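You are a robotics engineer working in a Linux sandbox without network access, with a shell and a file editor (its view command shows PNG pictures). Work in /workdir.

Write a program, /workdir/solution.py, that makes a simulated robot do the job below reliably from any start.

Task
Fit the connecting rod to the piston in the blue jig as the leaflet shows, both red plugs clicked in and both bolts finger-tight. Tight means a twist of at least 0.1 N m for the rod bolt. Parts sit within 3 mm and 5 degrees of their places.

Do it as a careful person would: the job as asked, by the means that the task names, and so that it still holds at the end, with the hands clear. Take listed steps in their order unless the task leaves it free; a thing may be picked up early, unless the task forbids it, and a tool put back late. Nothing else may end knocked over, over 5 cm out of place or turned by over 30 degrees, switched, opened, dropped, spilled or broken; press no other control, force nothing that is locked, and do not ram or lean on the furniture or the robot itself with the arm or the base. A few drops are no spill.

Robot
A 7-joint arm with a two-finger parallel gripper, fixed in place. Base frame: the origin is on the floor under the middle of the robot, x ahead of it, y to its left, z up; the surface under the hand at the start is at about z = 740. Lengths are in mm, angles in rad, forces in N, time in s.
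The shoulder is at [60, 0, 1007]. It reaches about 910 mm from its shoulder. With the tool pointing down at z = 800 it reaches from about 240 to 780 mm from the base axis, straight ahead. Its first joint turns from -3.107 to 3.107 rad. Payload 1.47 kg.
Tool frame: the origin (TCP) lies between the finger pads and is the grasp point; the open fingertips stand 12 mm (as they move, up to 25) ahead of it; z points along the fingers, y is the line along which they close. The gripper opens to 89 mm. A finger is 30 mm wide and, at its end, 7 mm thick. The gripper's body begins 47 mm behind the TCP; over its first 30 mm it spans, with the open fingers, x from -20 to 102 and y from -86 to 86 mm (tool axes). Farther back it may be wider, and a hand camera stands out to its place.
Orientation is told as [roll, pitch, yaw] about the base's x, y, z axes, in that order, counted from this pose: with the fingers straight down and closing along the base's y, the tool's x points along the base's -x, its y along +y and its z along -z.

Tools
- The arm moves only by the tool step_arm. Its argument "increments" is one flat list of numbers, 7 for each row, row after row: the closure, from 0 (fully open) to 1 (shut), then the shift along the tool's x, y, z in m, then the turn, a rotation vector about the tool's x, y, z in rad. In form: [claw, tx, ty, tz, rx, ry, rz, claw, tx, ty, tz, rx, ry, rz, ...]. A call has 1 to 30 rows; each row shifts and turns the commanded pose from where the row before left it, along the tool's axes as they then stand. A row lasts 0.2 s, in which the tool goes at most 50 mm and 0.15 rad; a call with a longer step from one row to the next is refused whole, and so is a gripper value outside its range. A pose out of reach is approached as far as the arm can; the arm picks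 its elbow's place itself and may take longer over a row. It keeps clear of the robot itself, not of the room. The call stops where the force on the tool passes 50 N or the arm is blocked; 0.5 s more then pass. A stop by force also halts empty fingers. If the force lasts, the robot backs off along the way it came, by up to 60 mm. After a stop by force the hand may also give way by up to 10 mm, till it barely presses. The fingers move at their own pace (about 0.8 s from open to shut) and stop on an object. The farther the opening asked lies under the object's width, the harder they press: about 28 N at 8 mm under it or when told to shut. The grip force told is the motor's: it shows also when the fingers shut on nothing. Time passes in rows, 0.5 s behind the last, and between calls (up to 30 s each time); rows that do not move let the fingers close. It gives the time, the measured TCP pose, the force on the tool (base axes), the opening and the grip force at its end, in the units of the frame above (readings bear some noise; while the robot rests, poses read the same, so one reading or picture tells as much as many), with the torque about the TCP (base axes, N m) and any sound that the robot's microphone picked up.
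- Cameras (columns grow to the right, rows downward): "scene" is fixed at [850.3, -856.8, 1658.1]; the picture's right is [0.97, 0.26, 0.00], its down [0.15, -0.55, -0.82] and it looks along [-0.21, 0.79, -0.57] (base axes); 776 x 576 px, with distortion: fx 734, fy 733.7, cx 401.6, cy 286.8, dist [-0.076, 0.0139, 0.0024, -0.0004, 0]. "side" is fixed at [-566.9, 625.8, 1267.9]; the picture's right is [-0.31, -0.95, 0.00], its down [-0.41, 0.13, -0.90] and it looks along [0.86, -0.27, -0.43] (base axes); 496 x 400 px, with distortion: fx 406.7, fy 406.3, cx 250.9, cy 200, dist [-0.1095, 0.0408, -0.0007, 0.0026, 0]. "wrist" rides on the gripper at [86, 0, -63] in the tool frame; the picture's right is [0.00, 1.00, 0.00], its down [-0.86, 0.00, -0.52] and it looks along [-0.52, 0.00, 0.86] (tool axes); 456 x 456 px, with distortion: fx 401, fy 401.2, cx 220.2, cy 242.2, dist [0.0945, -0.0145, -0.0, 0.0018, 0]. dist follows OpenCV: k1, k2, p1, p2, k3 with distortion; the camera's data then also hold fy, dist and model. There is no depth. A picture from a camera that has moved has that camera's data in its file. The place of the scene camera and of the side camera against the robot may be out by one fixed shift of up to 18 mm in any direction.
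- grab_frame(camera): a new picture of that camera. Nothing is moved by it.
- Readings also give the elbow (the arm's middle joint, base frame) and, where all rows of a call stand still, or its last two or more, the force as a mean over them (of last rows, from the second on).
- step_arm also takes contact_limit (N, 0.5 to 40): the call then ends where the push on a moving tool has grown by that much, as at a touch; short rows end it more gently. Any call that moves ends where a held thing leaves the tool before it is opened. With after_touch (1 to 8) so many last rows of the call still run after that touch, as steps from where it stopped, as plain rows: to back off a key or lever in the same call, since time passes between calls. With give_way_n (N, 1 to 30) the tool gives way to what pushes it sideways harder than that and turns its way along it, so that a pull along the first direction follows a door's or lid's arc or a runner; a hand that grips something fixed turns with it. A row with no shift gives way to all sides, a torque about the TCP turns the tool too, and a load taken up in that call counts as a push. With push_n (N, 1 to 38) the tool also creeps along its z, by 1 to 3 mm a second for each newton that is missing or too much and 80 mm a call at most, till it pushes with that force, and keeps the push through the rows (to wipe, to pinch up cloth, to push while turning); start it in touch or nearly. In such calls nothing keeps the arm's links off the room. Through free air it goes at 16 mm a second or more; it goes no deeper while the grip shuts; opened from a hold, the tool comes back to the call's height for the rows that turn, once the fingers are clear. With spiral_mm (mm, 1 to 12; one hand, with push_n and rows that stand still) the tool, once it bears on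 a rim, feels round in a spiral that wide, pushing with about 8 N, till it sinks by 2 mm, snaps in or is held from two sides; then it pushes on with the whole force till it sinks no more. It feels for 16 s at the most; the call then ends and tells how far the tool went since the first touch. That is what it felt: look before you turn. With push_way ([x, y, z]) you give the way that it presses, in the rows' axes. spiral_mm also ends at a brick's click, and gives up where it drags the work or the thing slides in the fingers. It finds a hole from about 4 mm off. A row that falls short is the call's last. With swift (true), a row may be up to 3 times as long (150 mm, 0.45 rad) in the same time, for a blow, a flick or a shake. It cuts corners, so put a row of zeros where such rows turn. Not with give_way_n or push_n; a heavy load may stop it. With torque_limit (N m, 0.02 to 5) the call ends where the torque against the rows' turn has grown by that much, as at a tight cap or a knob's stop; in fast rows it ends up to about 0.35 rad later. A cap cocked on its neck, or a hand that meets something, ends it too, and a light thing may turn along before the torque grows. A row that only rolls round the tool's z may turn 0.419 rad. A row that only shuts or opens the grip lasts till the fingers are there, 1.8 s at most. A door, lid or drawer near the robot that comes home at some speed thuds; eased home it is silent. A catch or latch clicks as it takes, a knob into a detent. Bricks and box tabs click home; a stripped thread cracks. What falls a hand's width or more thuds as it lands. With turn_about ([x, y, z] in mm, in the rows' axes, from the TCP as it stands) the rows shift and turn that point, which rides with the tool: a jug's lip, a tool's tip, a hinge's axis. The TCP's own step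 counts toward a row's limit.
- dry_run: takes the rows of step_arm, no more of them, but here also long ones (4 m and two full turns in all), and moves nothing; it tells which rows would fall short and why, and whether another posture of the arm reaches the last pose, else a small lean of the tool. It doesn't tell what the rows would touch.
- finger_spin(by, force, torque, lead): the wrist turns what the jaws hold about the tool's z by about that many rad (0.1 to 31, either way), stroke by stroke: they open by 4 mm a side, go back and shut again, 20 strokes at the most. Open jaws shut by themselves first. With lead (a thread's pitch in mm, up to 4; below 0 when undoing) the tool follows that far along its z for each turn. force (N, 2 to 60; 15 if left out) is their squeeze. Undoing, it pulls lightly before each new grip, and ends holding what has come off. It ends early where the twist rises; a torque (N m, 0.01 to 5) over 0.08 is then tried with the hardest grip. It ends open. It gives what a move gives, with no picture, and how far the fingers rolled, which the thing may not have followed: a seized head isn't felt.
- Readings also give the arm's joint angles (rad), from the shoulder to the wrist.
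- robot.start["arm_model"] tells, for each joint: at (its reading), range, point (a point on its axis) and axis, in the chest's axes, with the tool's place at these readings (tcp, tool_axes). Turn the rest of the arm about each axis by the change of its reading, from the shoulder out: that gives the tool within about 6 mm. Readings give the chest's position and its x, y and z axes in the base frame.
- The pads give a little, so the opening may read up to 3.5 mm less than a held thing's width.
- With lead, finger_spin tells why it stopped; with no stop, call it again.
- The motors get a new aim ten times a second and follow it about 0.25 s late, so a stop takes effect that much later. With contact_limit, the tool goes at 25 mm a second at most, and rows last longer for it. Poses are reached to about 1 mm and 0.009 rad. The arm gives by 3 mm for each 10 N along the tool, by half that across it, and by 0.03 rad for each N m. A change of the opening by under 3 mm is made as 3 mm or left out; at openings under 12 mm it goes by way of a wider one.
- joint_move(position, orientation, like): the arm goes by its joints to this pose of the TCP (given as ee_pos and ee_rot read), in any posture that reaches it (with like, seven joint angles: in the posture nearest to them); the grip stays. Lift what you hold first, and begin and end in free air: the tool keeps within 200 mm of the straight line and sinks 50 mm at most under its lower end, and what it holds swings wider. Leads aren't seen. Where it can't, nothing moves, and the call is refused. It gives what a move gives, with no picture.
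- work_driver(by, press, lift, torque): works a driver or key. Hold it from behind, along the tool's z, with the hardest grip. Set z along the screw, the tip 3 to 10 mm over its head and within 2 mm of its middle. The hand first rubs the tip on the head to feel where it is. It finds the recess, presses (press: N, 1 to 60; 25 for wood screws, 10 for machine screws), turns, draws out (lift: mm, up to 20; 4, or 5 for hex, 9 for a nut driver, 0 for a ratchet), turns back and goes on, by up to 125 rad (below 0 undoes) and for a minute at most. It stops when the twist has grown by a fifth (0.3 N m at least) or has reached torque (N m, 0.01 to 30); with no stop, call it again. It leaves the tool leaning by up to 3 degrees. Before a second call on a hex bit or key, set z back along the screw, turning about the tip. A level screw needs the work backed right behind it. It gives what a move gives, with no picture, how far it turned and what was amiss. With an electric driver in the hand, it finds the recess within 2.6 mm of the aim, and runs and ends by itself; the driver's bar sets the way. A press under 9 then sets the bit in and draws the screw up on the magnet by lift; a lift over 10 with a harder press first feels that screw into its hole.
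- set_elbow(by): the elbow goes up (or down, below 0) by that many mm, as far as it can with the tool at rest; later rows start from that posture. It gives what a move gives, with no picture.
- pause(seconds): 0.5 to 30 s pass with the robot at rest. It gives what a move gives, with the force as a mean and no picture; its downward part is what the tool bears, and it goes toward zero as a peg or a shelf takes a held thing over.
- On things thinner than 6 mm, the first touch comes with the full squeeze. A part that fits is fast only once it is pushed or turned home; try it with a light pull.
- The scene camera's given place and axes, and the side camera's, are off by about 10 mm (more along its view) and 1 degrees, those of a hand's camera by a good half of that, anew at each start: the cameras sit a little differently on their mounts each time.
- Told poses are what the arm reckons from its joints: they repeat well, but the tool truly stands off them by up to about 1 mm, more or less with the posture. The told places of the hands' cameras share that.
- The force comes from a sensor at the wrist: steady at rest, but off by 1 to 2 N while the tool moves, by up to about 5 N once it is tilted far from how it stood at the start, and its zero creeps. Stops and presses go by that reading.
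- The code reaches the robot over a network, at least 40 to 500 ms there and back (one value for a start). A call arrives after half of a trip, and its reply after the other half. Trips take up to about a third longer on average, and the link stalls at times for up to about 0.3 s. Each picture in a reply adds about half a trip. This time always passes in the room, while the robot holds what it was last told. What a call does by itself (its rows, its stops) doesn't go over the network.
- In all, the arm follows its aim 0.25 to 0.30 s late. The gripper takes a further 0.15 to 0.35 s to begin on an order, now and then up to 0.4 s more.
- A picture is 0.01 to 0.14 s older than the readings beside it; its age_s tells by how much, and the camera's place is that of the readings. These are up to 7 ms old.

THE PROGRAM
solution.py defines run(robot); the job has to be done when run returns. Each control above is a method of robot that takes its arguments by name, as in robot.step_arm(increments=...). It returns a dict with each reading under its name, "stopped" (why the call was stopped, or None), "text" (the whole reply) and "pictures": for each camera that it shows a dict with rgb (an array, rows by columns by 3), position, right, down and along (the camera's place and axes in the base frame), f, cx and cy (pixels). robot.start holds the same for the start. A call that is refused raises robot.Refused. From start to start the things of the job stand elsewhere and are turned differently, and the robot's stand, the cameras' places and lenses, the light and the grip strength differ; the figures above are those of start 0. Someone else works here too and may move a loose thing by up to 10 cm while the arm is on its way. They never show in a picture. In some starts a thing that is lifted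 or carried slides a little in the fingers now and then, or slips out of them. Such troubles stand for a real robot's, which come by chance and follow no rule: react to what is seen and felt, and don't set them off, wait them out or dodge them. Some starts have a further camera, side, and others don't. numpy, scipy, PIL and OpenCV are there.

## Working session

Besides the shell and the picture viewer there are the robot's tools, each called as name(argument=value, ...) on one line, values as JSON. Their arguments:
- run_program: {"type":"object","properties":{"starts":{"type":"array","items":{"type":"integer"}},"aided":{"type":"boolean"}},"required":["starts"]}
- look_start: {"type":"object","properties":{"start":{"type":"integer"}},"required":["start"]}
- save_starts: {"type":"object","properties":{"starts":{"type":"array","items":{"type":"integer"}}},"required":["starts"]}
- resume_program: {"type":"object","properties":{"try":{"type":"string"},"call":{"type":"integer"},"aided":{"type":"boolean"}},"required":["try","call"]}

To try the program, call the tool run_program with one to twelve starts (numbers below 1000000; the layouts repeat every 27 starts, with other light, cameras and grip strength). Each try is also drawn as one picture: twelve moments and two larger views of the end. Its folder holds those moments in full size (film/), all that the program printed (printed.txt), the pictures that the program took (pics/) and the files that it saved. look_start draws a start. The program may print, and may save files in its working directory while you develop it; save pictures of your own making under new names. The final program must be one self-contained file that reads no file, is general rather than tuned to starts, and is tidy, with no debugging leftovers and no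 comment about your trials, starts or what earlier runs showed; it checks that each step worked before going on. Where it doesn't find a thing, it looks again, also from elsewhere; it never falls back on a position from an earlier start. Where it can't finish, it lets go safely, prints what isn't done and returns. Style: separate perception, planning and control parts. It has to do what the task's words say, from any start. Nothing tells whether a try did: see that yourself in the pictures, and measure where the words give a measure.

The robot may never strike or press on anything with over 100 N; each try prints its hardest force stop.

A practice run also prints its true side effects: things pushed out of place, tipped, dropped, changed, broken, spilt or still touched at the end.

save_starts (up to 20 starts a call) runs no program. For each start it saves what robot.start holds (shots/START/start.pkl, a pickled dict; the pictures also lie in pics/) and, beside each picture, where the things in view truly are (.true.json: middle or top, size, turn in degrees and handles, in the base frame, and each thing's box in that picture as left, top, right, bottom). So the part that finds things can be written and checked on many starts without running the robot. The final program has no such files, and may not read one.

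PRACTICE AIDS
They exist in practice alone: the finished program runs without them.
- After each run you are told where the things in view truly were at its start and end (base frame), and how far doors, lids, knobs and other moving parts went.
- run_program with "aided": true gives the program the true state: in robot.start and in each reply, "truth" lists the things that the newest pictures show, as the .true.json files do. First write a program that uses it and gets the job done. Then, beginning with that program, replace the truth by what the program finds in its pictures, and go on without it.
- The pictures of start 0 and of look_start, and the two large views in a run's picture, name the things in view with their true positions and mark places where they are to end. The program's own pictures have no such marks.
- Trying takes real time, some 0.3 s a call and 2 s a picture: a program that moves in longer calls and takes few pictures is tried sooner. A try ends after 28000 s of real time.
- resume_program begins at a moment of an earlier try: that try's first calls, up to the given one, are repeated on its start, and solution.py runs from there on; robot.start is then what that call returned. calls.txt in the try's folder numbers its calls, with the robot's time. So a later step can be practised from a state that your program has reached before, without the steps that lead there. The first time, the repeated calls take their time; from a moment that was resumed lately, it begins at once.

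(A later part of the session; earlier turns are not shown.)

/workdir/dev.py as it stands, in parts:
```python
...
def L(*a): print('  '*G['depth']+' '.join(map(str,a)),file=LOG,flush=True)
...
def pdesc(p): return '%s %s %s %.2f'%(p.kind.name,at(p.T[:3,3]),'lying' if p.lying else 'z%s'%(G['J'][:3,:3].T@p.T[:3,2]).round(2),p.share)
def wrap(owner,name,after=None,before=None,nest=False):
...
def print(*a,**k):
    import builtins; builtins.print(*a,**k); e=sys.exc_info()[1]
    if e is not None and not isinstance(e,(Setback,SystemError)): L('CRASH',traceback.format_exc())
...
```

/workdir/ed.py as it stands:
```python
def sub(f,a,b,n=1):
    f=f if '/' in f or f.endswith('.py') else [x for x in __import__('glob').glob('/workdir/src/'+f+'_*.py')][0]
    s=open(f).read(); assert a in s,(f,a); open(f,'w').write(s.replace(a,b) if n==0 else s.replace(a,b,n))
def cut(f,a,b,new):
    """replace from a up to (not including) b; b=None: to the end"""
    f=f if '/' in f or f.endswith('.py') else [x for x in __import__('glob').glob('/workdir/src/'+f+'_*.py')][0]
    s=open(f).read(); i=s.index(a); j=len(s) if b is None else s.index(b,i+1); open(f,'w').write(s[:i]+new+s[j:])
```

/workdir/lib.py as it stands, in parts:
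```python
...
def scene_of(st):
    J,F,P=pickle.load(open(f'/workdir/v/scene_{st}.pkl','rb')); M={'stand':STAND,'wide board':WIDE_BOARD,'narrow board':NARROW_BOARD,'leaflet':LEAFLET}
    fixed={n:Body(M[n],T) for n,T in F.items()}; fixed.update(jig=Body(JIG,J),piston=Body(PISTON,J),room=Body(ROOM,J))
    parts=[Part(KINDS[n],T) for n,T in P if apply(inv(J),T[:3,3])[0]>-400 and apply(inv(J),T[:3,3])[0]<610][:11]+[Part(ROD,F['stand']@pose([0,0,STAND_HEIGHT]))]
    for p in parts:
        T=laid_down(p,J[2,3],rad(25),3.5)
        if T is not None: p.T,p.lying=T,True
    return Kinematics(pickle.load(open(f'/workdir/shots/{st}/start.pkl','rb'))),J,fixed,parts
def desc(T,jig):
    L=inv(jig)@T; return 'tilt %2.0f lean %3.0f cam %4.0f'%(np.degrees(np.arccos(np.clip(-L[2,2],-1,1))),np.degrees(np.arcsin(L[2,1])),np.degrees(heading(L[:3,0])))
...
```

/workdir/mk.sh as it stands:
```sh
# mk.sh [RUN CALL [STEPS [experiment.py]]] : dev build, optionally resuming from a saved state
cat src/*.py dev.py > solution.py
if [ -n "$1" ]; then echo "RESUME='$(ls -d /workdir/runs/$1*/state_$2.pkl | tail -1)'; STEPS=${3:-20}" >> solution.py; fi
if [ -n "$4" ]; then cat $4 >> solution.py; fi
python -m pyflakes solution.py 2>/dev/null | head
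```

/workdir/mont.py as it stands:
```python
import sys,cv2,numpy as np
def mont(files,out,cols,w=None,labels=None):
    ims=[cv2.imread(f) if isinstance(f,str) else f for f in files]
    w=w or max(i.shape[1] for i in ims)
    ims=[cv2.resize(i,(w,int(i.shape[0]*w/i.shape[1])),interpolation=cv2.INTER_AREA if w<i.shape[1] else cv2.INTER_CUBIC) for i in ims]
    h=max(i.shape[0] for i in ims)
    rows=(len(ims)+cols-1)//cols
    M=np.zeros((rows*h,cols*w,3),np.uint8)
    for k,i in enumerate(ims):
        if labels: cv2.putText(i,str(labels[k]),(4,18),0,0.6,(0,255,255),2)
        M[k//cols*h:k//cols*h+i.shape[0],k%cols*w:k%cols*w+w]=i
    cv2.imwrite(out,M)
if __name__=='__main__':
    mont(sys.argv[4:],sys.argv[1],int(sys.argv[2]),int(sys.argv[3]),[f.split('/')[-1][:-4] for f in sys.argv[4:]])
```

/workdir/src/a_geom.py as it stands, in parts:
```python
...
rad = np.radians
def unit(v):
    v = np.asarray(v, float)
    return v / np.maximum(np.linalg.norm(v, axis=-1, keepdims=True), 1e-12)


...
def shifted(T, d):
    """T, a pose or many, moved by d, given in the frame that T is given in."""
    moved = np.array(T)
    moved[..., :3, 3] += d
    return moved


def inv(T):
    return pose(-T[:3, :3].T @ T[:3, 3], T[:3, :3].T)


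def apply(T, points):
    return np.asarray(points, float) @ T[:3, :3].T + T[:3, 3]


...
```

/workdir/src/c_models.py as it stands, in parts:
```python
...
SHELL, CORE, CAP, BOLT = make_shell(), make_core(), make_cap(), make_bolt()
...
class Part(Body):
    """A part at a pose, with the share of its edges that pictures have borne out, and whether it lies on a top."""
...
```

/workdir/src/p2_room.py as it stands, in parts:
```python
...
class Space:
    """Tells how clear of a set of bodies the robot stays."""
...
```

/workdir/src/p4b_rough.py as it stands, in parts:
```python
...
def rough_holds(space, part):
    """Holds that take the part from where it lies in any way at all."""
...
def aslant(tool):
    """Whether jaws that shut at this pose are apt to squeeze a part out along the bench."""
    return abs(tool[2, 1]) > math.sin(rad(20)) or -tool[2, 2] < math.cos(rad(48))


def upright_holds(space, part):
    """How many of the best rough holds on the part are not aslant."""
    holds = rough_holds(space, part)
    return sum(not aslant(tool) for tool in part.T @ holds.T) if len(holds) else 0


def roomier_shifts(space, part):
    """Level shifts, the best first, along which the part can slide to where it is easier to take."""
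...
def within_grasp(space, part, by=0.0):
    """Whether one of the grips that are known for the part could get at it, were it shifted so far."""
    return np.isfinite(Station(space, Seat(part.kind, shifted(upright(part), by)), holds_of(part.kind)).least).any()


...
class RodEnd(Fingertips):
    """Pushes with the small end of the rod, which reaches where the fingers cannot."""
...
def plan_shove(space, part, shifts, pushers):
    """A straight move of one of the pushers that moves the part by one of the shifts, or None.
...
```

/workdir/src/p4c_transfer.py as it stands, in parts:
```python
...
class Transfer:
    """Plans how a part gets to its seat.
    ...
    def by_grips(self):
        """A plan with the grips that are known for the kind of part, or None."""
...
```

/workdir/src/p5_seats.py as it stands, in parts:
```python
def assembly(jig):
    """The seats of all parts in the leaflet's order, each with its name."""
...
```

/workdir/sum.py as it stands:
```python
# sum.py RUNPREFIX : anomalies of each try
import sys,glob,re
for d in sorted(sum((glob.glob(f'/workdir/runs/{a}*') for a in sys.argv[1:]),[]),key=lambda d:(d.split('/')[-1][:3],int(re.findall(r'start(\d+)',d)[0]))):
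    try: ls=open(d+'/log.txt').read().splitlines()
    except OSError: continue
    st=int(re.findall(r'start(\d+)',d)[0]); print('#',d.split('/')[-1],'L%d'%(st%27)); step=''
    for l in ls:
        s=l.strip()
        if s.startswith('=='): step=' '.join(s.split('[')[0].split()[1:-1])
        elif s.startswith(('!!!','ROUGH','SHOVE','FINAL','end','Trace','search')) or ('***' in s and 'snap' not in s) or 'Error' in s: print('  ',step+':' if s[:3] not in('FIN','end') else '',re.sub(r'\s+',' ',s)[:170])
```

```bash
cd /workdir; grep -n "upright_holds\|check_raking\|onward" src/*.py | cut -c1-140; cat > t62.py <<'E'
# t62.py L.. : offline rake policy
exec(open('/workdir/lib.py').read())
for st in map(int,sys.argv[1:]):
    K,J,fixed,parts=scene_of(st); seats=assembly(J); built=[Part(x.kind,x.T) for x in seats.values() if x.kind is not BOLT]; rod=parts.pop()
    visit,_=Transfer(Space(K,[*fixed.values(),*parts]),J,rod,seats['rod'],0).by_grips(); ahead=Space(K,[*fixed.values(),*built])
    for part in parts:
        if not part.lying or within_grasp(ahead,part): continue
        t=time.time(); n=upright_holds(ahead,part); handy=n>=30
        if handy and part.kind.lathed: continue
        space=Space(K,[*fixed.values(),*[p for p in parts if p is not part]]); sh=roomier_shifts(space,part); P=[RodEnd(visit.hold,visit.width)]
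        p=plan_shove(space,part,filter(lambda by:within_grasp(ahead,part,by) and within_grasp(ahead,part,.8*by),sh),P); how='free'
        if p is None and not handy: p=plan_shove(space,part,sh,P); how='roomier'
        print('L%d'%st,part.kind.name,apply(inv(J),part.middle).round(),'upright',n,'shifts',[(b@J[:3,:2]).round().tolist() for b in sh[:6]],how,p and (apply(inv(J),p[1][:3,3]).round(),desc(p[1],J),(p[3]@J[:3,:2]).round()),'%.0fs'%(time.time()-t),flush=True)
        if p: part.T=shifted(part.T,p[3]-7*unit(p[3])); print('     then',within_grasp(ahead,part),upright_holds(ahead,part),flush=True)
E
export OMP_NUM_THREADS=1 OPENBLAS_NUM_THREADS=1; (python t62.py 26 24 > v/h1.txt 2>&1 &); timeout 560 python t62.py 25 8 > v/h2.txt 2>&1; cat v/h1.txt v/h2.txt
```

```text
src/p4b_rough.py:120:def upright_holds(space, part):
src/p4b_rough.py:207:        onward = sum(pusher.crowding(space, shifted(poses, share * by))[0] for share in (0.7, 1.05))
src/p4b_rough.py:210:        return faults, costs - bites + np.sqrt(onward)
src/p4c_transfer.py:92:            onward = self._from_stage(T, direct)
src/p4c_transfer.py:93:            if np.isfinite(onward):
src/p4c_transfer.py:95:                costs = np.minimum(costs, onward + 0.5 * (holds.cost + laid))
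src/p4c_transfer.py:106:                    onward = min(self._from_stage(T, second), dead_end) + self.boldness * DICE.random()
src/p4c_transfer.py:107:                    if onward + 0.5 * np.min(there.least + first.least + first.holds.cost) < best:
src/p4c_transfer.py:109:                        if onward + 0.5 * cost < best:
src/p4c_transfer.py:110:                            best, plan = onward + 0.5 * cost, (visits[0], there.seat)
src/q3_handler.py:174:        onward = 0 * Z
src/q3_handler.py:184:                if doubtful and self.shove(part, lambda by: by @ onward >= 0):
src/q3_handler.py:185:                    onward = part.middle - before
src/q4_job.py:42:            self.check_raking()
src/q4_job.py:58:            handy = upright_holds(ahead, part) >= 30
src/q4_job.py:67:    def check_raking(self):
src/q4_job.py:72:            if part.kind in self.raked and not within_grasp(ahead, part) and upright_holds(ahead, part) < 8:
L26 core [157. 127.  28.] upright 28 shifts [[53.0, 14.0], [55.0, -0.0], [53.0, -14.0], [-55.0, 0.0], [-53.0, 14.0], [30.0, -0.0]] free (array([139.,  93., 146.]), 'tilt 19 lean -17 cam   23', array([60., 16.])) 78s
     then True 46
L26 shell [  2. 130.  13.] upright 4 shifts [[87.0, -23.0], [121.0, -32.0], [53.0, -14.0], [125.0, -0.0], [90.0, -0.0], [29.0, -8.0]] roomier (array([ 26., 110., 134.]), 'tilt 39 lean   7 cam  170', array([ 82., -22.])) 114s
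     then False 50
L24 shell [403. 114.  13.] upright 3 shifts [[-45.0, -78.0], [-23.0, -87.0], [-48.0, -27.0], [-53.0, -14.0], [-39.0, -39.0], [-55.0, 0.0]] roomier (array([370., 106., 128.]), 'tilt 35 lean  -9 cam    9', array([-54., -31.])) 123s
     then False 46
L25 bolt [-20. 137.   6.] upright 0 shifts [[55.0, 0.0], [-29.0, -8.0], [-26.0, -15.0], [-21.0, -21.0], [-30.0, -0.0], [-14.0, 4.0]] roomier (array([-108.,  100.,  139.]), 'tilt 24 lean  -4 cam   11', array([62.,  0.])) 105s
     then False 0
L8 cap [400. 111.  17.] upright 23 shifts [[-15.0, -26.0], [15.0, -26.0], [-8.0, -29.0], [-0.0, -15.0], [-4.0, -14.0], [4.0, -14.0]] free (array([331., 104., 133.]), 'tilt 31 lean  12 cam -174', array([ 18., -32.])) 108s
     then True 49
```

```bash
cd /workdir; cat > t63.py <<'E'
# t63.py L x y dx,dy.. : upright rough holds after shifts
exec(open('/workdir/lib.py').read())
st,x,y=map(int,sys.argv[1:4]); K,J,fixed,parts=scene_of(st); seats=assembly(J); built=[Part(s.kind,s.T) for s in seats.values() if s.kind is not BOLT]
part=min(parts,key=lambda p:np.linalg.norm(apply(inv(J),p.middle)[:2]-(x,y))); ahead=Space(K,[*fixed.values(),*built]); T0=part.T
for a in sys.argv[4:]:
    d=np.array([*map(float,a.split(',')),0]); part.T=shifted(T0,J[:3,:3]@d); r=rough_holds(ahead,part); T=part.T@r.T if len(r) else []
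    print(a,apply(inv(J),part.middle).round(),len(r),sum(not aslant(t) for t in T),[desc(t,J) for t in T[:30:12]],flush=True)
E
export OMP_NUM_THREADS=1 OPENBLAS_NUM_THREADS=1; (python t63.py 25 -20 137 -25,-8 -45,-8 -65,-5 -20,-20 > v/h1.txt 2>&1 &); python t63.py 25 -20 137 0,0 55,0 80,0 100,-10 > v/h2.txt 2>&1; sleep 5; cat v/h1.txt v/h2.txt
```

```text
-25,-8 [-45. 129.   6.] 50 50 ['tilt 31 lean   0 cam -146', 'tilt 34 lean  -2 cam   32', 'tilt 29 lean   0 cam -147']
-45,-8 [-65. 129.   6.] 9 9 ['tilt 23 lean  -9 cam -110']
-65,-5 [-85. 132.   6.] 7 7 ['tilt 23 lean  -8 cam -110']
-20,-20 [-40. 117.   6.] 33 30 ['tilt 40 lean   7 cam   46', 'tilt 39 lean   7 cam   48', 'tilt 39 lean   4 cam   46']
0,0 [-20. 137.   6.] 50 0 ['tilt 54 lean  -0 cam   29', 'tilt 54 lean   0 cam   32', 'tilt 53 lean  -1 cam   30']
55,0 [ 35. 137.   6.] 0 0 []
80,0 [ 60. 137.   6.] 23 23 ['tilt 12 lean  12 cam -120', 'tilt 13 lean  13 cam -120']
100,-10 [ 80. 127.   6.] 44 44 ['tilt  4 lean   4 cam -116', 'tilt  7 lean   7 cam -114', 'tilt  7 lean  -3 cam  -94']
```

```bash
cd /workdir; python - <<'E'
from ed import *
sub('/workdir/src/p4b_rough.py','math.cos(rad(48))','math.cos(rad(58))')
E
cat >> dev.py <<'E'
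wrap(None,'upright_holds',lambda r,_,s,p: L('upright',r,pdesc(p),'%.0fs'%G['dt']))
E
sh mk.sh
```

```text
(no output)
```

run_program(starts=[64,78,79,80], aided=true)

```text
start 64: the program ran to its end; ended at 1618 s after 793 calls; force stops 0; side effects: none; picture: runs/058_start64/film.png
truly, at the start (base frame, mm): 
truly, at the end (base frame, mm): connecting rod middle [492.0, -53.0, 859.0], turned -135.0 degrees; rod bearing cap middle [492.0, -54.0, 953.0], turned -135.0 degrees; bare piston middle [492.0, -54.0, 790.0], turned -135.0 degrees; gudgeon pin middle [492.0, -54.0, 801.0], turned 45.0 degrees; bearing shell middle [492.0, -53.0, 923.0], turned 45.0 degrees; bearing shell middle [493.0, -54.0, 949.0], turned -135.0 degrees; yellow transit core middle [492.0, -53.0, 935.0], turned 45.0 degrees; dowel sleeve middle [518.0, -79.0, 937.0], turned -125.0 degrees; dowel sleeve middle [466.0, -28.0, 937.0], turned -150.0 degrees; red pin plug middle [518.0, -28.0, 801.0], turned 135.0 degrees; red pin plug middle [466.0, -80.0, 801.0], turned -45.0 degrees; rod bolt middle [466.0, -28.0, 947.0], turned 93.0 degrees; rod bolt middle [518.0, -79.0, 947.0], turned 87.0 degrees; orange rod stand middle [368.0, -138.0, 816.0], turned -141.0 degrees; narrow parts board middle [294.0, -230.0, 753.0], turned -134.0 degrees; wide parts board middle [631.0, 118.0, 759.0], turned -138.0 degrees
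All parts are fitted.

start 78: the program ran to its end; ended at 1762 s after 814 calls; force stops 0; side effects: none; picture: runs/058_start78/film.png
truly, at the start (base frame, mm): connecting rod middle [645.0, 33.0, 831.0], turned -38.0 degrees; rod bearing cap middle [769.0, -184.0, 757.0], turned -58.0 degrees; bare piston middle [549.0, 139.0, 790.0], turned -45.0 degrees; gudgeon pin middle [602.0, 260.0, 753.0], turned -91.0 degrees; bearing shell middle [842.0, -213.0, 753.0], turned -145.0 degrees; bearing shell middle [915.0, -66.0, 753.0], turned -36.0 degrees; yellow transit core middle [530.0, -8.0, 768.0], turned -118.0 degrees; dowel sleeve middle [488.0, 226.0, 748.0], turned -85.0 degrees; dowel sleeve middle [392.0, 70.0, 748.0], turned 133.0 degrees; red pin plug middle [371.0, 261.0, 767.0], turned 125.0 degrees; red pin plug middle [662.0, -148.0, 767.0], turned 131.0 degrees; rod bolt middle [571.0, 324.0, 747.0], turned 32.0 degrees; rod bolt middle [537.0, 243.0, 747.0], turned 125.0 degrees; wide parts board middle [384.0, 277.0, 759.0], turned -48.0 degrees; orange rod stand middle [651.0, 41.0, 816.0], turned -38.0 degrees
truly, at the end (base frame, mm): connecting rod middle [549.0, 139.0, 859.0], turned -46.0 degrees; rod bearing cap middle [548.0, 139.0, 953.0], turned -46.0 degrees; bare piston middle [549.0, 138.0, 790.0], turned -45.0 degrees; gudgeon pin middle [549.0, 139.0, 801.0], turned 135.0 degrees; bearing shell middle [549.0, 138.0, 923.0], turned -46.0 degrees; bearing shell middle [550.0, 137.0, 949.0], turned -46.0 degrees; yellow transit core middle [550.0, 138.0, 935.0], turned -46.0 degrees; dowel sleeve middle [522.0, 114.0, 937.0], turned 119.0 degrees; dowel sleeve middle [575.0, 164.0, 937.0], turned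 -23.0 degrees; red pin plug middle [523.0, 164.0, 801.0], turned 45.0 degrees; red pin plug middle [575.0, 112.0, 801.0], turned 45.0 degrees; rod bolt middle [523.0, 113.0, 947.0], turned -99.0 degrees; rod bolt middle [575.0, 164.0, 947.0], turned 9.0 degrees; orange rod stand middle [651.0, 41.0, 816.0], turned -38.0 degrees; wide parts board middle [384.0, 277.0, 759.0], turned -48.0 degrees
All parts are fitted.

start 79: the program ran to its end; ended at 1736 s after 781 calls; force stops 0; side effects: none; picture: runs/058_start79/film.png
truly, at the start (base frame, mm): connecting rod middle [361.0, 393.0, 831.0], turned -43.0 degrees; rod bearing cap middle [682.0, 225.0, 757.0], turned 80.0 degrees; bare piston middle [266.0, 492.0, 790.0], turned -45.0 degrees; gudgeon pin middle [190.0, 396.0, 753.0], turned -71.0 degrees; bearing shell middle [621.0, 189.0, 753.0], turned 42.0 degrees; bearing shell middle [575.0, 267.0, 753.0], turned -40.0 degrees; yellow transit core middle [515.0, 165.0, 768.0], turned -100.0 degrees; dowel sleeve middle [67.0, 753.0, 748.0], turned -138.0 degrees; dowel sleeve middle [399.0, 525.0, 748.0], turned -14.0 degrees; red pin plug middle [135.0, 613.0, 767.0], turned 122.0 degrees; red pin plug middle [404.0, 248.0, 767.0], turned 130.0 degrees; rod bolt middle [348.0, 603.0, 747.0], turned -68.0 degrees; rod bolt middle [84.0, 659.0, 755.0], turned -32.0 degrees; orange rod stand middle [368.0, 400.0, 816.0], turned -43.0 degrees
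truly, at the end (base frame, mm): connecting rod middle [266.0, 492.0, 859.0], turned -46.0 degrees; rod bearing cap middle [265.0, 492.0, 953.0], turned 134.0 degrees; bare piston middle [266.0, 492.0, 790.0], turned -45.0 degrees; gudgeon pin middle [267.0, 491.0, 801.0], turned 135.0 degrees; bearing shell middle [266.0, 492.0, 923.0], turned 134.0 degrees; bearing shell middle [266.0, 492.0, 949.0], turned -46.0 degrees; yellow transit core middle [267.0, 492.0, 935.0], turned -46.0 degrees; red pin plug middle [240.0, 518.0, 801.0], turned -135.0 degrees; red pin plug middle [292.0, 466.0, 801.0], turned 45.0 degrees; rod bolt middle [240.0, 467.0, 947.0], turned -97.0 degrees; rod bolt middle [292.0, 518.0, 947.0], turned 176.0 degrees; orange rod stand middle [368.0, 400.0, 816.0], turned -43.0 degrees; narrow parts board middle [466.0, 313.0, 753.0], turned -43.0 degrees
rear bolt: the arm was stopped on its way (the held thing left the tool)
front bolt: the arm was stopped on its way (the held thing left the tool)
All parts are fitted.

start 80: the program ran to its end; ended at 2024 s after 786 calls; force stops 0; side effects: none; picture: runs/058_start80/film.png
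truly, at the start (base frame, mm): connecting rod middle [372.0, 375.0, 831.0], turned -47.0 degrees; rod bearing cap middle [523.0, 99.0, 757.0], turned 162.0 degrees; bare piston middle [266.0, 492.0, 790.0], turned -45.0 degrees; gudgeon pin middle [122.0, 430.0, 754.0], turned 135.0 degrees; bearing shell middle [359.0, 583.0, 753.0], turned -173.0 degrees; bearing shell middle [549.0, 217.0, 753.0], turned -52.0 degrees; yellow transit core middle [467.0, 471.0, 768.0], turned 52.0 degrees; dowel sleeve middle [121.0, 527.0, 756.0], turned 16.0 degrees; dowel sleeve middle [99.0, 690.0, 756.0], turned 102.0 degrees; red pin plug middle [120.0, 632.0, 767.0], turned 130.0 degrees; red pin plug middle [391.0, 225.0, 767.0], turned 124.0 degrees; rod bolt middle [329.0, 628.0, 747.0], turned 36.0 degrees; rod bolt middle [49.0, 571.0, 755.0], turned 107.0 degrees; orange rod stand middle [379.0, 382.0, 816.0], turned -47.0 degrees; narrow parts board middle [461.0, 281.0, 753.0], turned -49.0 degrees
truly, at the end (base frame, mm): connecting rod middle [707.0, 140.0, 772.0], turned 91.0 degrees; rod bearing cap middle [522.0, 98.0, 757.0], turned 162.0 degrees; bare piston middle [266.0, 492.0, 790.0], turned -45.0 degrees; gudgeon pin middle [122.0, 430.0, 754.0], turned 135.0 degrees; bearing shell middle [308.0, 601.0, 753.0], turned -141.0 degrees; bearing shell middle [549.0, 217.0, 753.0], turned -52.0 degrees; yellow transit core middle [467.0, 471.0, 768.0], turned 52.0 degrees; dowel sleeve middle [121.0, 527.0, 756.0], turned 16.0 degrees; dowel sleeve middle [99.0, 690.0, 756.0], turned 102.0 degrees; red pin plug middle [120.0, 632.0, 767.0], turned 130.0 degrees; red pin plug middle [391.0, 225.0, 767.0], turned 124.0 degrees; rod bolt middle [328.0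, 625.0, 747.0], turned -73.0 degrees; rod bolt middle [49.0, 571.0, 755.0], turned 107.0 degrees; orange rod stand middle [380.0, 381.0, 816.0], turned -47.0 degrees; narrow parts board middle [461.0, 281.0, 753.0], turned -49.0 degrees
rod: the rod slipped out
rod: something is in the way of the rod
rod: something is in the way of the rod
rod: something is in the way of the rod
rod: the arm was stopped on its way (the held thing left the tool)
rod: no good hold on the rod was found
rod: no good hold on the rod was found
Not done: rod, pin, right plug, left plug, rear sleeve, front sleeve, lower shell, core, upper shell, cap, rear bolt, front bolt.
```

```bash
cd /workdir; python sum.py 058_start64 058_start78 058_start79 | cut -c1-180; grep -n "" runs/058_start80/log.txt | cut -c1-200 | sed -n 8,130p
```

```text
# 058_start64 L10
   upper shell: search shell [345.6 24. 13.2]
   front bolt: ROUGH ('[103.9 92.9 28.9] tilt 4 lean 4 cam 151', 'w 28.0 op 32', 'STAGE [450. 0.3 8.3]') 35s
   front bolt: search bolt [459.4 -7.1 6. ]
    FINAL pin [0 1 0]/4; lower shell [-1 0 0]/1; core [-1 0 -2]/32; upper shell [-1 2 -1]/179;
    end [c793 p146] clock 1618 real 1665 cpu 268
# 058_start78 L24
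   rod: SHOVE shell [402.9 113.8 0.2] lying 0.53 None 35s
   rod: SHOVE shell [402.9 113.8 0.2] lying 0.53 ('[365.8 92. 122.3] tilt 38 lean -0 cam 21', 24.0, array([-54., -31.])) 64s
   rod: search None [349.2 82.9 13.4]
   pin: ROUGH ('[-60.5 115.1 33. ] tilt 35 lean -7 cam -131', 'w 68.0 op 72', 'STAGE [ 180. -127. 13.7]') 32s
   pin: search pin [ 180.1 -126.8 13.9]
   front bolt: ROUGH ('[-125. 125. 29.2] tilt 53 lean -4 cam 60', 'w 44.0 op 48', 'STAGE [428.3 -71. 8.2]') 29s
   front bolt: search bolt [439.6 -66.5 6.2]
    FINAL pin [ 1 0 -1]/40; lower shell [ 1 -1 -1]/2; core [ 1 0 -2]/1; upper shell [ 2 -1 -1]/178;
    end [c814 p161] clock 1762 real 1948 cpu 431
# 058_start79 L25
   rear bolt: ROUGH ('[-36.2 116.6 29.6] tilt 54 lean -0 cam 28', 'w 24.0 op 28', 'STAGE [447.3 -77. 8.3]') 28s
   rear bolt: *** heard: thud [c510 p103]
   rear bolt: !!! the arm was stopped on its way (the held thing left the tool) [c510 p103]
   rear bolt: search bolt [329.4 59.3 103.4]
   front bolt: !!! the arm was stopped on its way (the held thing left the tool) [c656 p128]
   front bolt: search bolt [270.6 -7.1 97.9]
   front bolt: ROUGH ('[291.8 -53.8 32.6] tilt 0 lean -0 cam 155', 'w 56.0 op 60', 'STAGE [428.3 -62.9 8.2]') 38s
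   front bolt: SHOVE bolt [281.1 -60.8 16.2] lying 0.47 ('[303.7 -41.7 33.4] tilt 13 lean -1 cam 144', 88.0, array([41., 41.])) 67s
   front bolt: search bolt [324.1 -10.2 14.5]
    FINAL pin [ 1 -1 0]/3; lower shell [ 0 -1 0]/1; core [ 0 0 -2]/8; upper shell [ 0 -1 -1]/179;
    end [c781 p153] clock 1736 real 1838 cpu 372
8:  plan ('[157.7  -8.4 161.5] tilt 0 lean -0 cam 88', 'w 24.0 op 37', '') 1s
9:  picked op 24.1 refit 0.2 mm 0.0 deg [c110 p28]
10:  upright 23 core [156.9 126.9  28.1] lying 0.47 19s
11:  pads 0.59 [-0.   0.1] -0.0 deg true [ 1.  1. -0.] tilt 0 p29
12:  SHOVE core [156.9 126.9  28.1] lying 0.47 ('[128.6  93.5 147. ] tilt 16 lean -15 cam 24', 24.0, array([60., 16.])) 49s
13:  true_up 3.4 0.008 -> 3.4 0.009
14:  pads 0.44 [1.7 6.1] -1.1 deg true [-4. -1.  1.] tilt 18 p30
15:  pads 0.48 [-6.4  2.2] -5.2 deg true [-4. -1.  2.] tilt 22 p31
16:  upright 50 bolt [-63.2 135.9   8.3] lying 0.39 19s
17:  upright 6 shell [  2.3 129.9  26.5] lying 0.52 25s
18:  pads 0.53 [-1.3 -1.6] 0.4 deg true [-0.  1.  0.] tilt 20 p32
19:  SHOVE shell [  2.3 129.9  26.5] lying 0.52 None 6s
20:  SHOVE shell [  2.3 129.9  26.5] lying 0.52 ('[ 25.5 107.6 143.9] tilt 41 lean 10 cam 174', 24.0, array([ 91., -25.])) 73s
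21:  !!! the arm was stopped on its way (the held thing left the tool) [c128 p32]
22:  !!! the rod slipped out [c128 p32]
23:recover [141.3  49.  266.3] F[-0.1  0.2 -0.2] op 0.0 the held thing left the tool; the commanded p [c128 p32]
24:search None None
25:  fixtures stand [158.  -8.] wide board [-205.   15.] narrow board [287. -12.] leaflet [-582.   -4.] 3s
26:    confirm True plug [-204.7   -4.6   27.2] z[ 1.    0.04 -0.  ] 0.47 by 0.1 mm 0.3 deg [c183 p48]
27:    confirm True core [157.3 127.1  28.1] lying 0.47 by 16.7 mm 1.0 deg [c183 p48]
28:    confirm True plug [ 280.3 -101.8   27.1] z[-1.    0.08  0.  ] 0.51 by 2.9 mm 8.7 deg [c183 p48]
29:    confirm True pin [ -57.2 -145.8   13.7] lying 0.44 by 0.2 mm 0.1 deg [c183 p48]
30:    confirm True cap [459.8 -97.6  -0. ] lying 0.63 by 0.0 mm 0.0 deg [c183 p48]
31:    confirm True shell [394.7   4.7  -0.1] lying 0.67 by 0.1 mm 0.2 deg [c183 p48]
32:    confirm True sleeve [-257.5   22.5   16. ] lying 0.54 by 0.4 mm 0.0 deg [c183 p48]
33:    confirm True bolt [-198.2 -102.6   16.2] lying 0.50 by 0.2 mm 0.0 deg [c183 p48]
34:    confirm True sleeve [-127.2  -78.    15.9] lying 0.53 by 0.2 mm 0.0 deg [c183 p48]
35:    confirm False bolt [-63.2 135.9   8.3] lying 0.39 by 0.0 mm 0.0 deg [c183 p48]
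36:    confirm False shell [  2.3 129.9  26.5] lying 0.52 by 0.0 mm 0.0 deg [c183 p48]
37:    confirm False rod [158.4  -8.5 168.3] z[ 0. -0.  1.] 0.00 by 0.0 mm 0.0 deg [c183 p48]
38:  review 16 new: rod [-52.3 104.7  53.5] z[-0.96 -0.12  0.26] 0.53; shell [394.7   4.8  -0.1] lying 0.68 doubts [[-69.0, 101.0], [255.0, -100.0], [378.0, -1.0], [450.0, -106.0], [-186.0, -4.0], [43
39:    confirm True rod [-52.  105.   53.3] z[-0.96 -0.12  0.26] 0.55 by 0.6 mm 0.3 deg [c195 p51]
40:  review 3 new: shell [-45.8 104.6  26.5] lying 0.53; bolt [-63.1 136.1   8.3] lying 0.39 doubts [] lacking [] 6s [c195 p51]
41:== rod 0.5 [c195 p51] clock 469 real 823 cpu 350
42:  confirm True rod [-52.  104.9  53. ] z[-0.96 -0.11  0.26] 0.52 by 0.5 mm 0.4 deg [c204 p53]
43:  plan None 0s
44:  ROUGH ('[ 32.6 107.3  57.5] tilt 34 lean -18 cam 10', 'w 20.0 op 24', 'STAGE [ 608.2 -101.3   52.8]') 36s
45:  SHOVE rod [-52.  104.9  53. ] z[-0.96 -0.11  0.26] 0.52 None 0s
46:  picked op 15.9 refit 1.5 mm 0.1 deg [c214 p55]
47:  route LJJ 2s
48:  carried [534.3 -59.9  56.6] tilt 34 lean -18 cam 160 gap 0 op 24.0 [c217 p55]
49:  touch 4 [533.5 -59.5  64.2] F[-0.   0.  -2.2] op 15.9 the force on the tool changed by as much as w to go 12.7 [c219 p55]
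50:  advanced short 7.6 [533.5 -59.5  64.2] F[-0.   0.  -2.2] op 15.9 the force on the tool changed by as much as w [c219 p55]
51:  left [520.6 -38.5 101.7] F[0.1 0.2 0. ] op 23.5  [c221 p55]
52:  confirm False rod [ 607.2 -101.1   60.4] z[ 0.89 -0.38  0.26] 1.00 by 0.0 mm 0.0 deg [c228 p57]
53:  search rod [539.1 -71.6  40.8]
54:      confirm True cap [459.7 -97.7   0. ] lying 0.61 by 0.1 mm 0.0 deg [c247 p63]
55:    review 6 new: rod [ 595.9 -119.3   50.5] z[ 0.84 -0.49  0.24] 0.58 doubts [[408.0, -7.0], [486.0, -67.0], [591.0, -130.0], [462.0, -49.0]] lacking [] 42s [c247 p63]
56:  confirm True rod [ 596.1 -119.2   50.4] z[ 0.84 -0.49  0.24] 0.58 by 0.2 mm 0.2 deg [c254 p65]
57:  plan None 2s
58:  ROUGH ('[531.1 -81.8  41.1] tilt 5 lean 0 cam 151', 'w 20.0 op 24', 'STAGE [634.6  63.   50.3]') 21s
59:  SHOVE rod [ 596.1 -119.2   50.4] z[ 0.84 -0.49  0.24] 0.58 None 0s
60:  picked op 15.7 refit 0.3 mm 0.0 deg [c264 p67]
61:  carried [559.8  62.9  41. ] tilt 5 lean 0 cam -179 gap 0 op 24.0 [c265 p67]
62:  touch 4 [560.5  63.   82.8] F[-0.4 -0.1 -2. ] op 15.1 the force on the tool changed by as much as w to go 27.8 [c266 p67]
63:  advanced short 41.8 [560.5  63.   82.8] F[-0.4 -0.1 -2. ] op 15.1 the force on the tool changed by as much as w [c266 p67]
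64:  !!! something is in the way of the rod [c267 p67]
65:recover [560.2  62.7  85.1] F[-0.1 -0.1 -4. ] op 15.1  [c267 p67]
66:touch 4 [531.7 -81.4  82.5] F[ 0.2  0.4 -2.2] op 14.5 the force on the tool changed by as much as w to go 27.3 [c270 p67]
67:advanced short 41.3 [531.7 -81.4  82.5] F[ 0.2  0.4 -2.2] op 14.5 the force on the tool changed by as much as w [c270 p67]
68:!!! something is in the way of the rod [c271 p67]
69:recover [531.5 -81.9  85.2] F[-0.   0.3 -4. ] op 14.5  [c271 p67]
70:touch 4 [531.8 -81.4  82.2] F[-0.4 -0.1 -2.2] op 14.5 the force on the tool changed by as much as w to go 27.0 [c273 p67]
71:advanced short 41.0 [531.8 -81.4  82.2] F[-0.4 -0.1 -2.2] op 14.5 the force on the tool changed by as much as w [c273 p67]
72:!!! something is in the way of the rod [c274 p67]
73:recover [531.8 -82.1  86.1] F[ 0.2  0.4 -4. ] op 14.5  [c274 p67]
74:search None None
75:  fixtures stand [159.  -8.] wide board [-205.   15.] narrow board [287. -12.] leaflet [-582.   -4.] 4s
76:    confirm True plug [-204.8   -4.6   27.1] z[ 1.    0.04 -0.  ] 0.44 by 0.1 mm 0.0 deg [c333 p83]
77:    confirm True core [157.  126.9  28.1] lying 0.47 by 0.3 mm 0.5 deg [c333 p83]
78:    confirm True plug [ 280.3 -101.8   27.1] z[-1.    0.07 -0.  ] 0.48 by 0.0 mm 0.2 deg [c333 p83]
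79:    confirm True pin [ -57.2 -145.8   13.7] lying 0.56 by 0.0 mm 0.2 deg [c333 p83]
80:    confirm True cap [459.8 -97.6  -0. ] lying 0.59 by 0.1 mm 0.0 deg [c333 p83]
81:    confirm True sleeve [-257.5   22.6   16.1] lying 0.51 by 0.1 mm 0.3 deg [c333 p83]
82:    confirm True bolt [-198.3 -102.6   16.2] lying 0.53 by 0.1 mm 0.1 deg [c333 p83]
83:    confirm True sleeve [-127.3  -78.1   15.9] lying 0.50 by 0.1 mm 0.0 deg [c333 p83]
84:    confirm True shell [-47.1 107.   26.5] lying 0.60 by 2.7 mm 12.9 deg [c333 p83]
85:    confirm True bolt [-60.2 132.    8.3] lying 0.44 by 3.8 mm 5.8 deg [c333 p83]
86:    confirm False rod [158.5  -8.4 168.2] z[-0. -0.  1.] 0.00 by 0.0 mm 0.0 deg [c333 p83]
87:  review 16 new: rod [ 578.5 -106.9   50.6] z[ 0.85 -0.47  0.24] 0.55 doubts [[591.0, -109.0], [255.0, -100.0], [-186.0, -4.0]] lacking [] 16s [c333 p83]
88:== rod 2.0 [c333 p83] clock 773 real 1154 cpu 482
89:  confirm True rod [ 578.3 -107.1   50.3] z[ 0.85 -0.48  0.24] 0.59 by 0.3 mm 0.3 deg [c339 p85]
90:  plan None 2s
91:  ROUGH ('[510.9 -69.   55. ] tilt 0 lean -0 cam -28', 'w 20.0 op 24', 'STAGE [624.2 100.9  50.6]') 23s
92:  picked op 15.9 refit 0.5 mm 0.0 deg [c348 p87]
93:  carried [557.8  61.5  55.6] tilt 0 lean -0 cam 32 gap 0 op 24.0 [c349 p87]
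94:  touch 4 [558.2  61.6  59.4] F[-0.1 -0.2 -2.2] op 15.9 the force on the tool changed by as much as w to go 8.8 [c351 p87]
95:  advanced short 3.8 [558.2  61.6  59.4] F[-0.1 -0.2 -2.2] op 15.9 the force on the tool changed by as much as w [c351 p87]
96:  left [558.5  61.5 104.5] F[ 0.1 -0.1 -0.3] op 23.5  [c353 p87]
97:  confirm True rod [621.2 101.4  51.1] z[0.82 0.52 0.24] 0.56 by 4.2 mm 1.7 deg [c361 p89]
98:  plan None 0s
99:  ROUGH ('[555.7  60.2  42. ] tilt 7 lean 2 cam 33', 'w 20.0 op 24', 'STAGE [594.6 129.   50.7]') 20s
100:  picked op 15.9 refit 0.6 mm 0.4 deg [c372 p91]
101:  carried [558.4  60.4  42.1] tilt 7 lean 2 cam 63 gap 0 op 24.0 [c374 p91]
102:  touch 4 [558.9  61.2  42.5] F[ 0.3  0.4 -2. ] op 15.9 the force on the tool changed by as much as w to go 5.5 [c376 p91]
103:  advanced short 0.4 [558.9  61.2  42.5] F[ 0.3  0.4 -2. ] op 15.9 the force on the tool changed by as much as w [c376 p91]
104:  left [554.6  56.4  87.5] F[-0.1 -0.1 -0. ] op 23.5  [c378 p91]
105:  confirm True rod [595.4 130.2  50.4] z[0.45 0.86 0.24] 0.51 by 1.0 mm 0.5 deg [c384 p93]
106:  plan None 0s
107:  ROUGH ('[560.7  63.5  40.9] tilt 7 lean 1 cam 65', 'w 20.0 op 24', 'STAGE [413.9  52.3  50.8]') 21s
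108:  picked op 15.9 refit 0.1 mm 0.3 deg [c393 p95]
109:  carried [480.6  17.6  41.3] tilt 7 lean 1 cam 155 gap 0 op 24.0 [c395 p95]
110:  touch 4 [480.7  18.3  41.1] F[ 0.6  0.4 -2.8] op 15.9 the force on the tool changed by as much as w to go 4.9 [c397 p95]
111:  advanced short -0.2 [480.7  18.3  41.1] F[ 0.6  0.4 -2.8] op 15.9 the force on the tool changed by as much as w [c397 p95]
112:  left [485.3  15.5  85.8] F[ 0.1 -0.  -0.2] op 23.5  [c399 p95]
113:  confirm True rod [411.6  50.4  50.2] z[-0.88  0.41  0.24] 0.51 by 1.1 mm 2.2 deg [c406 p97]
114:  plan None 2s
115:  ROUGH ('[483.3  16.4  53.2] tilt 0 lean -0 cam -23', 'w 20.0 op 24', 'STAGE [498.7  20.6  50.4]') 25s
116:  picked op 15.9 refit 0.5 mm 0.2 deg [c414 p99]
117:  !!! the arm was stopped on its way (the held thing left the tool) [c415 p99]
118:recover [515.8  39.9 101.3] F[ 1.  -1.3 -0.7] op 0.0 the held thing left the tool; the commanded p [c415 p99]
119:search None None
120:  fixtures stand [158.  -8.] wide board [-206.   15.] narrow board [287. -12.] leaflet [-582.   -4.] 5s
121:    confirm True plug [-204.7   -4.5   27.2] z[ 1.    0.04 -0.  ] 0.44 by 0.1 mm 0.1 deg [c471 p115]
122:    confirm True core [157.1 126.9  28.1] lying 0.47 by 0.1 mm 0.3 deg [c471 p115]
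123:    confirm True plug [ 280.3 -101.8   27.2] z[-1.    0.07 -0.  ] 0.49 by 0.1 mm 0.0 deg [c471 p115]
124:    confirm True pin [ -57.4 -145.8   13.6] lying 0.56 by 0.1 mm 0.0 deg [c471 p115]
125:    confirm True cap [459.6 -98.   -0.1] lying 0.63 by 0.5 mm 0.6 deg [c471 p115]
126:    confirm True sleeve [-257.6   22.5   16.1] lying 0.51 by 0.2 mm 0.3 deg [c471 p115]
127:    confirm True bolt [-198.3 -102.6   16.2] lying 0.52 by 0.1 mm 0.1 deg [c471 p115]
128:    confirm True sleeve [-127.2  -77.9   15.9] lying 0.50 by 0.3 mm 0.0 deg [c471 p115]
129:    confirm True shell [-47.2 107.1  26.5] lying 0.59 by 0.2 mm 0.0 deg [c471 p115]
130:    confirm True bolt [-60.1 132.2   8.3] lying 0.42 by 0.2 mm 0.1 deg [c471 p115]
```

View /workdir/runs/058_start80/film.png

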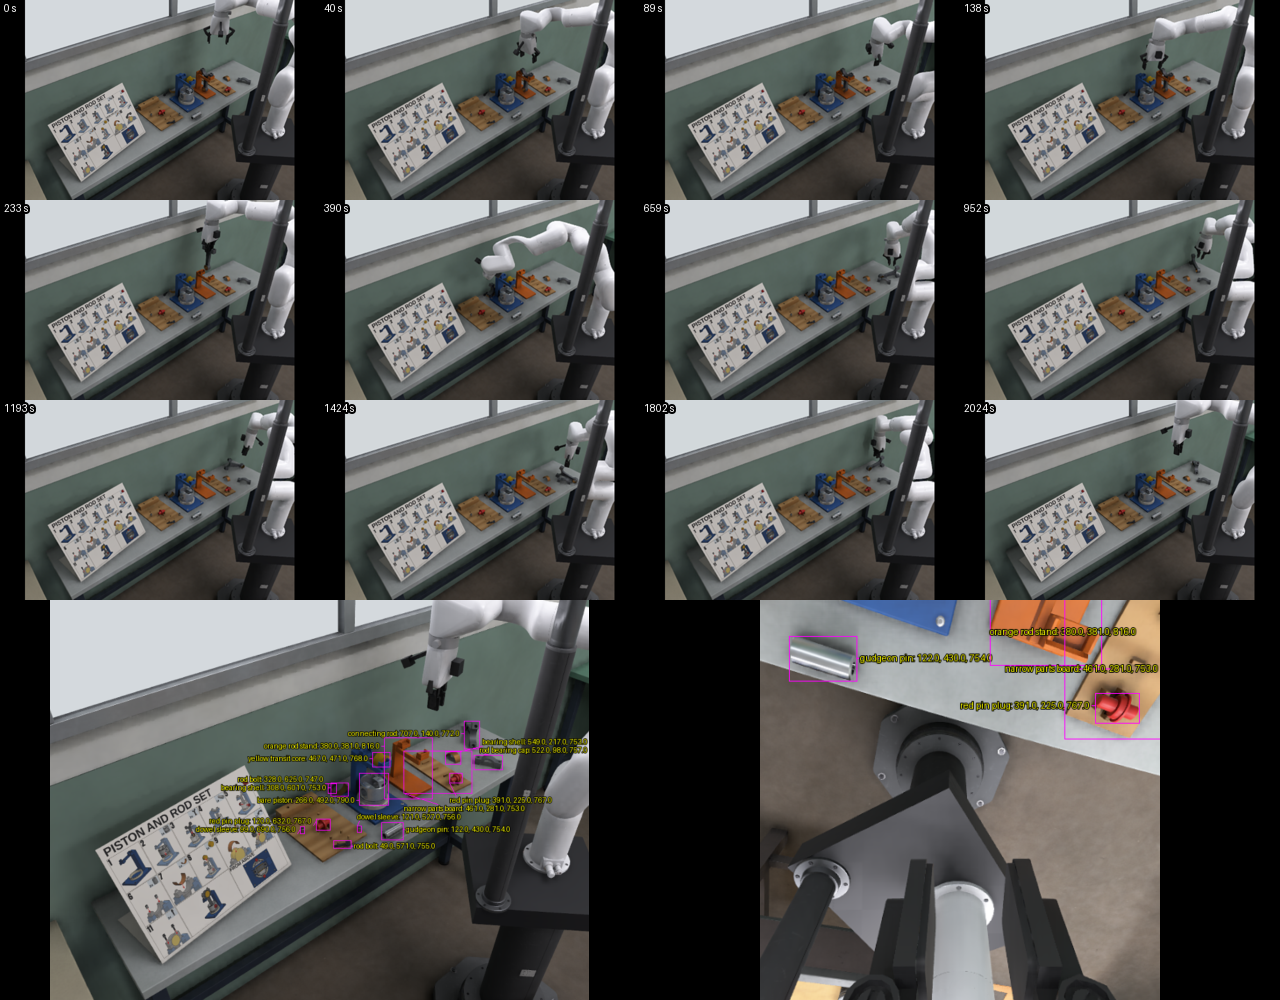

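```bash
cd /workdir; python pics.py 058_start80 29 30 31 32 -o; sed -n 110,130p runs/058_start80/calls.txt | tr '\n' ';'; grep -n "ROD = " -A12 src/c_models.py | cut -c1-190; grep -n "def holder" -A16 src/c_models.py | cut -c1-170; grep -n "^STAND\|^JIG" -A4 src/c_models.py | cut -c1-190
```

```text
110 212.6 s step_arm;111 233.3 s step_arm;112 233.5 s grab_frame;113 265.5 s joint_move;114 272.2 s step_arm;115 274.1 s step_arm;116 275.4 s step_arm;117 277.5 s step_arm;118 278.5 s step_arm;119 278.7 s grab_frame;120 281.2 s step_arm;121 282.3 s step_arm;122 282.5 s grab_frame;123 284.6 s step_arm;124 315.7 s step_arm;125 315.9 s grab_frame;126 350.6 s step_arm;127 353.2 s joint_move;128 355.4 s joint_move;129 356.9 s step_arm;130 359.5 s joint_move;7:STAND_HEIGHT = 168.0      # of the same face in the orange stand
8-PIN_HEIGHT = 60.8
9-PISTON_FLAT = 39.5
10-BOLT_SPAN = 36.5
11-CAP_BOSS = 23.9
--
57:JIG = Mesh([block((-69.4, 69.4), (-84.6, 84.6), (0, 11.5)), block((-25, 17.2), (52.6, 79.4), (11.5, 169.3)),
58-            tube(43, 50.1, 11.5, 27, 32), *hanger(SPLIT_HEIGHT)],
59-           [hole_mark((x, y, 13.7), 4.5) for x, y in grid((-58, 58), (-73, 73))], 3)
60-PISTON = piston()
61:STAND = Mesh([block((-44.5, 44.5), (-59.5, 79.7), (0, 10)), block((-25.5, 17.7), (53.1, 67.4), (10, 141)),
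62-              *hanger(STAND_HEIGHT)], spacing=3)
63-WIDE_BOARD = Mesh([block((-85, 85), (-120, 120), (0, BOARD_TOP)), block((-70, 70), (85.5, 115.5), (8, 38)),
64-                   *(lathe([(0, 8), (3.6, 8), (3.6, 15), (0, 15)], 12).at(pose((x, 40, 0))) for x in (-35, 35)),
65-                   *(block((x - 2.9, x + 2.9), (y - 1.8, y + 1.8), (8, 19)) for x, y in grid((-10, 30), (-69, -101))),
```

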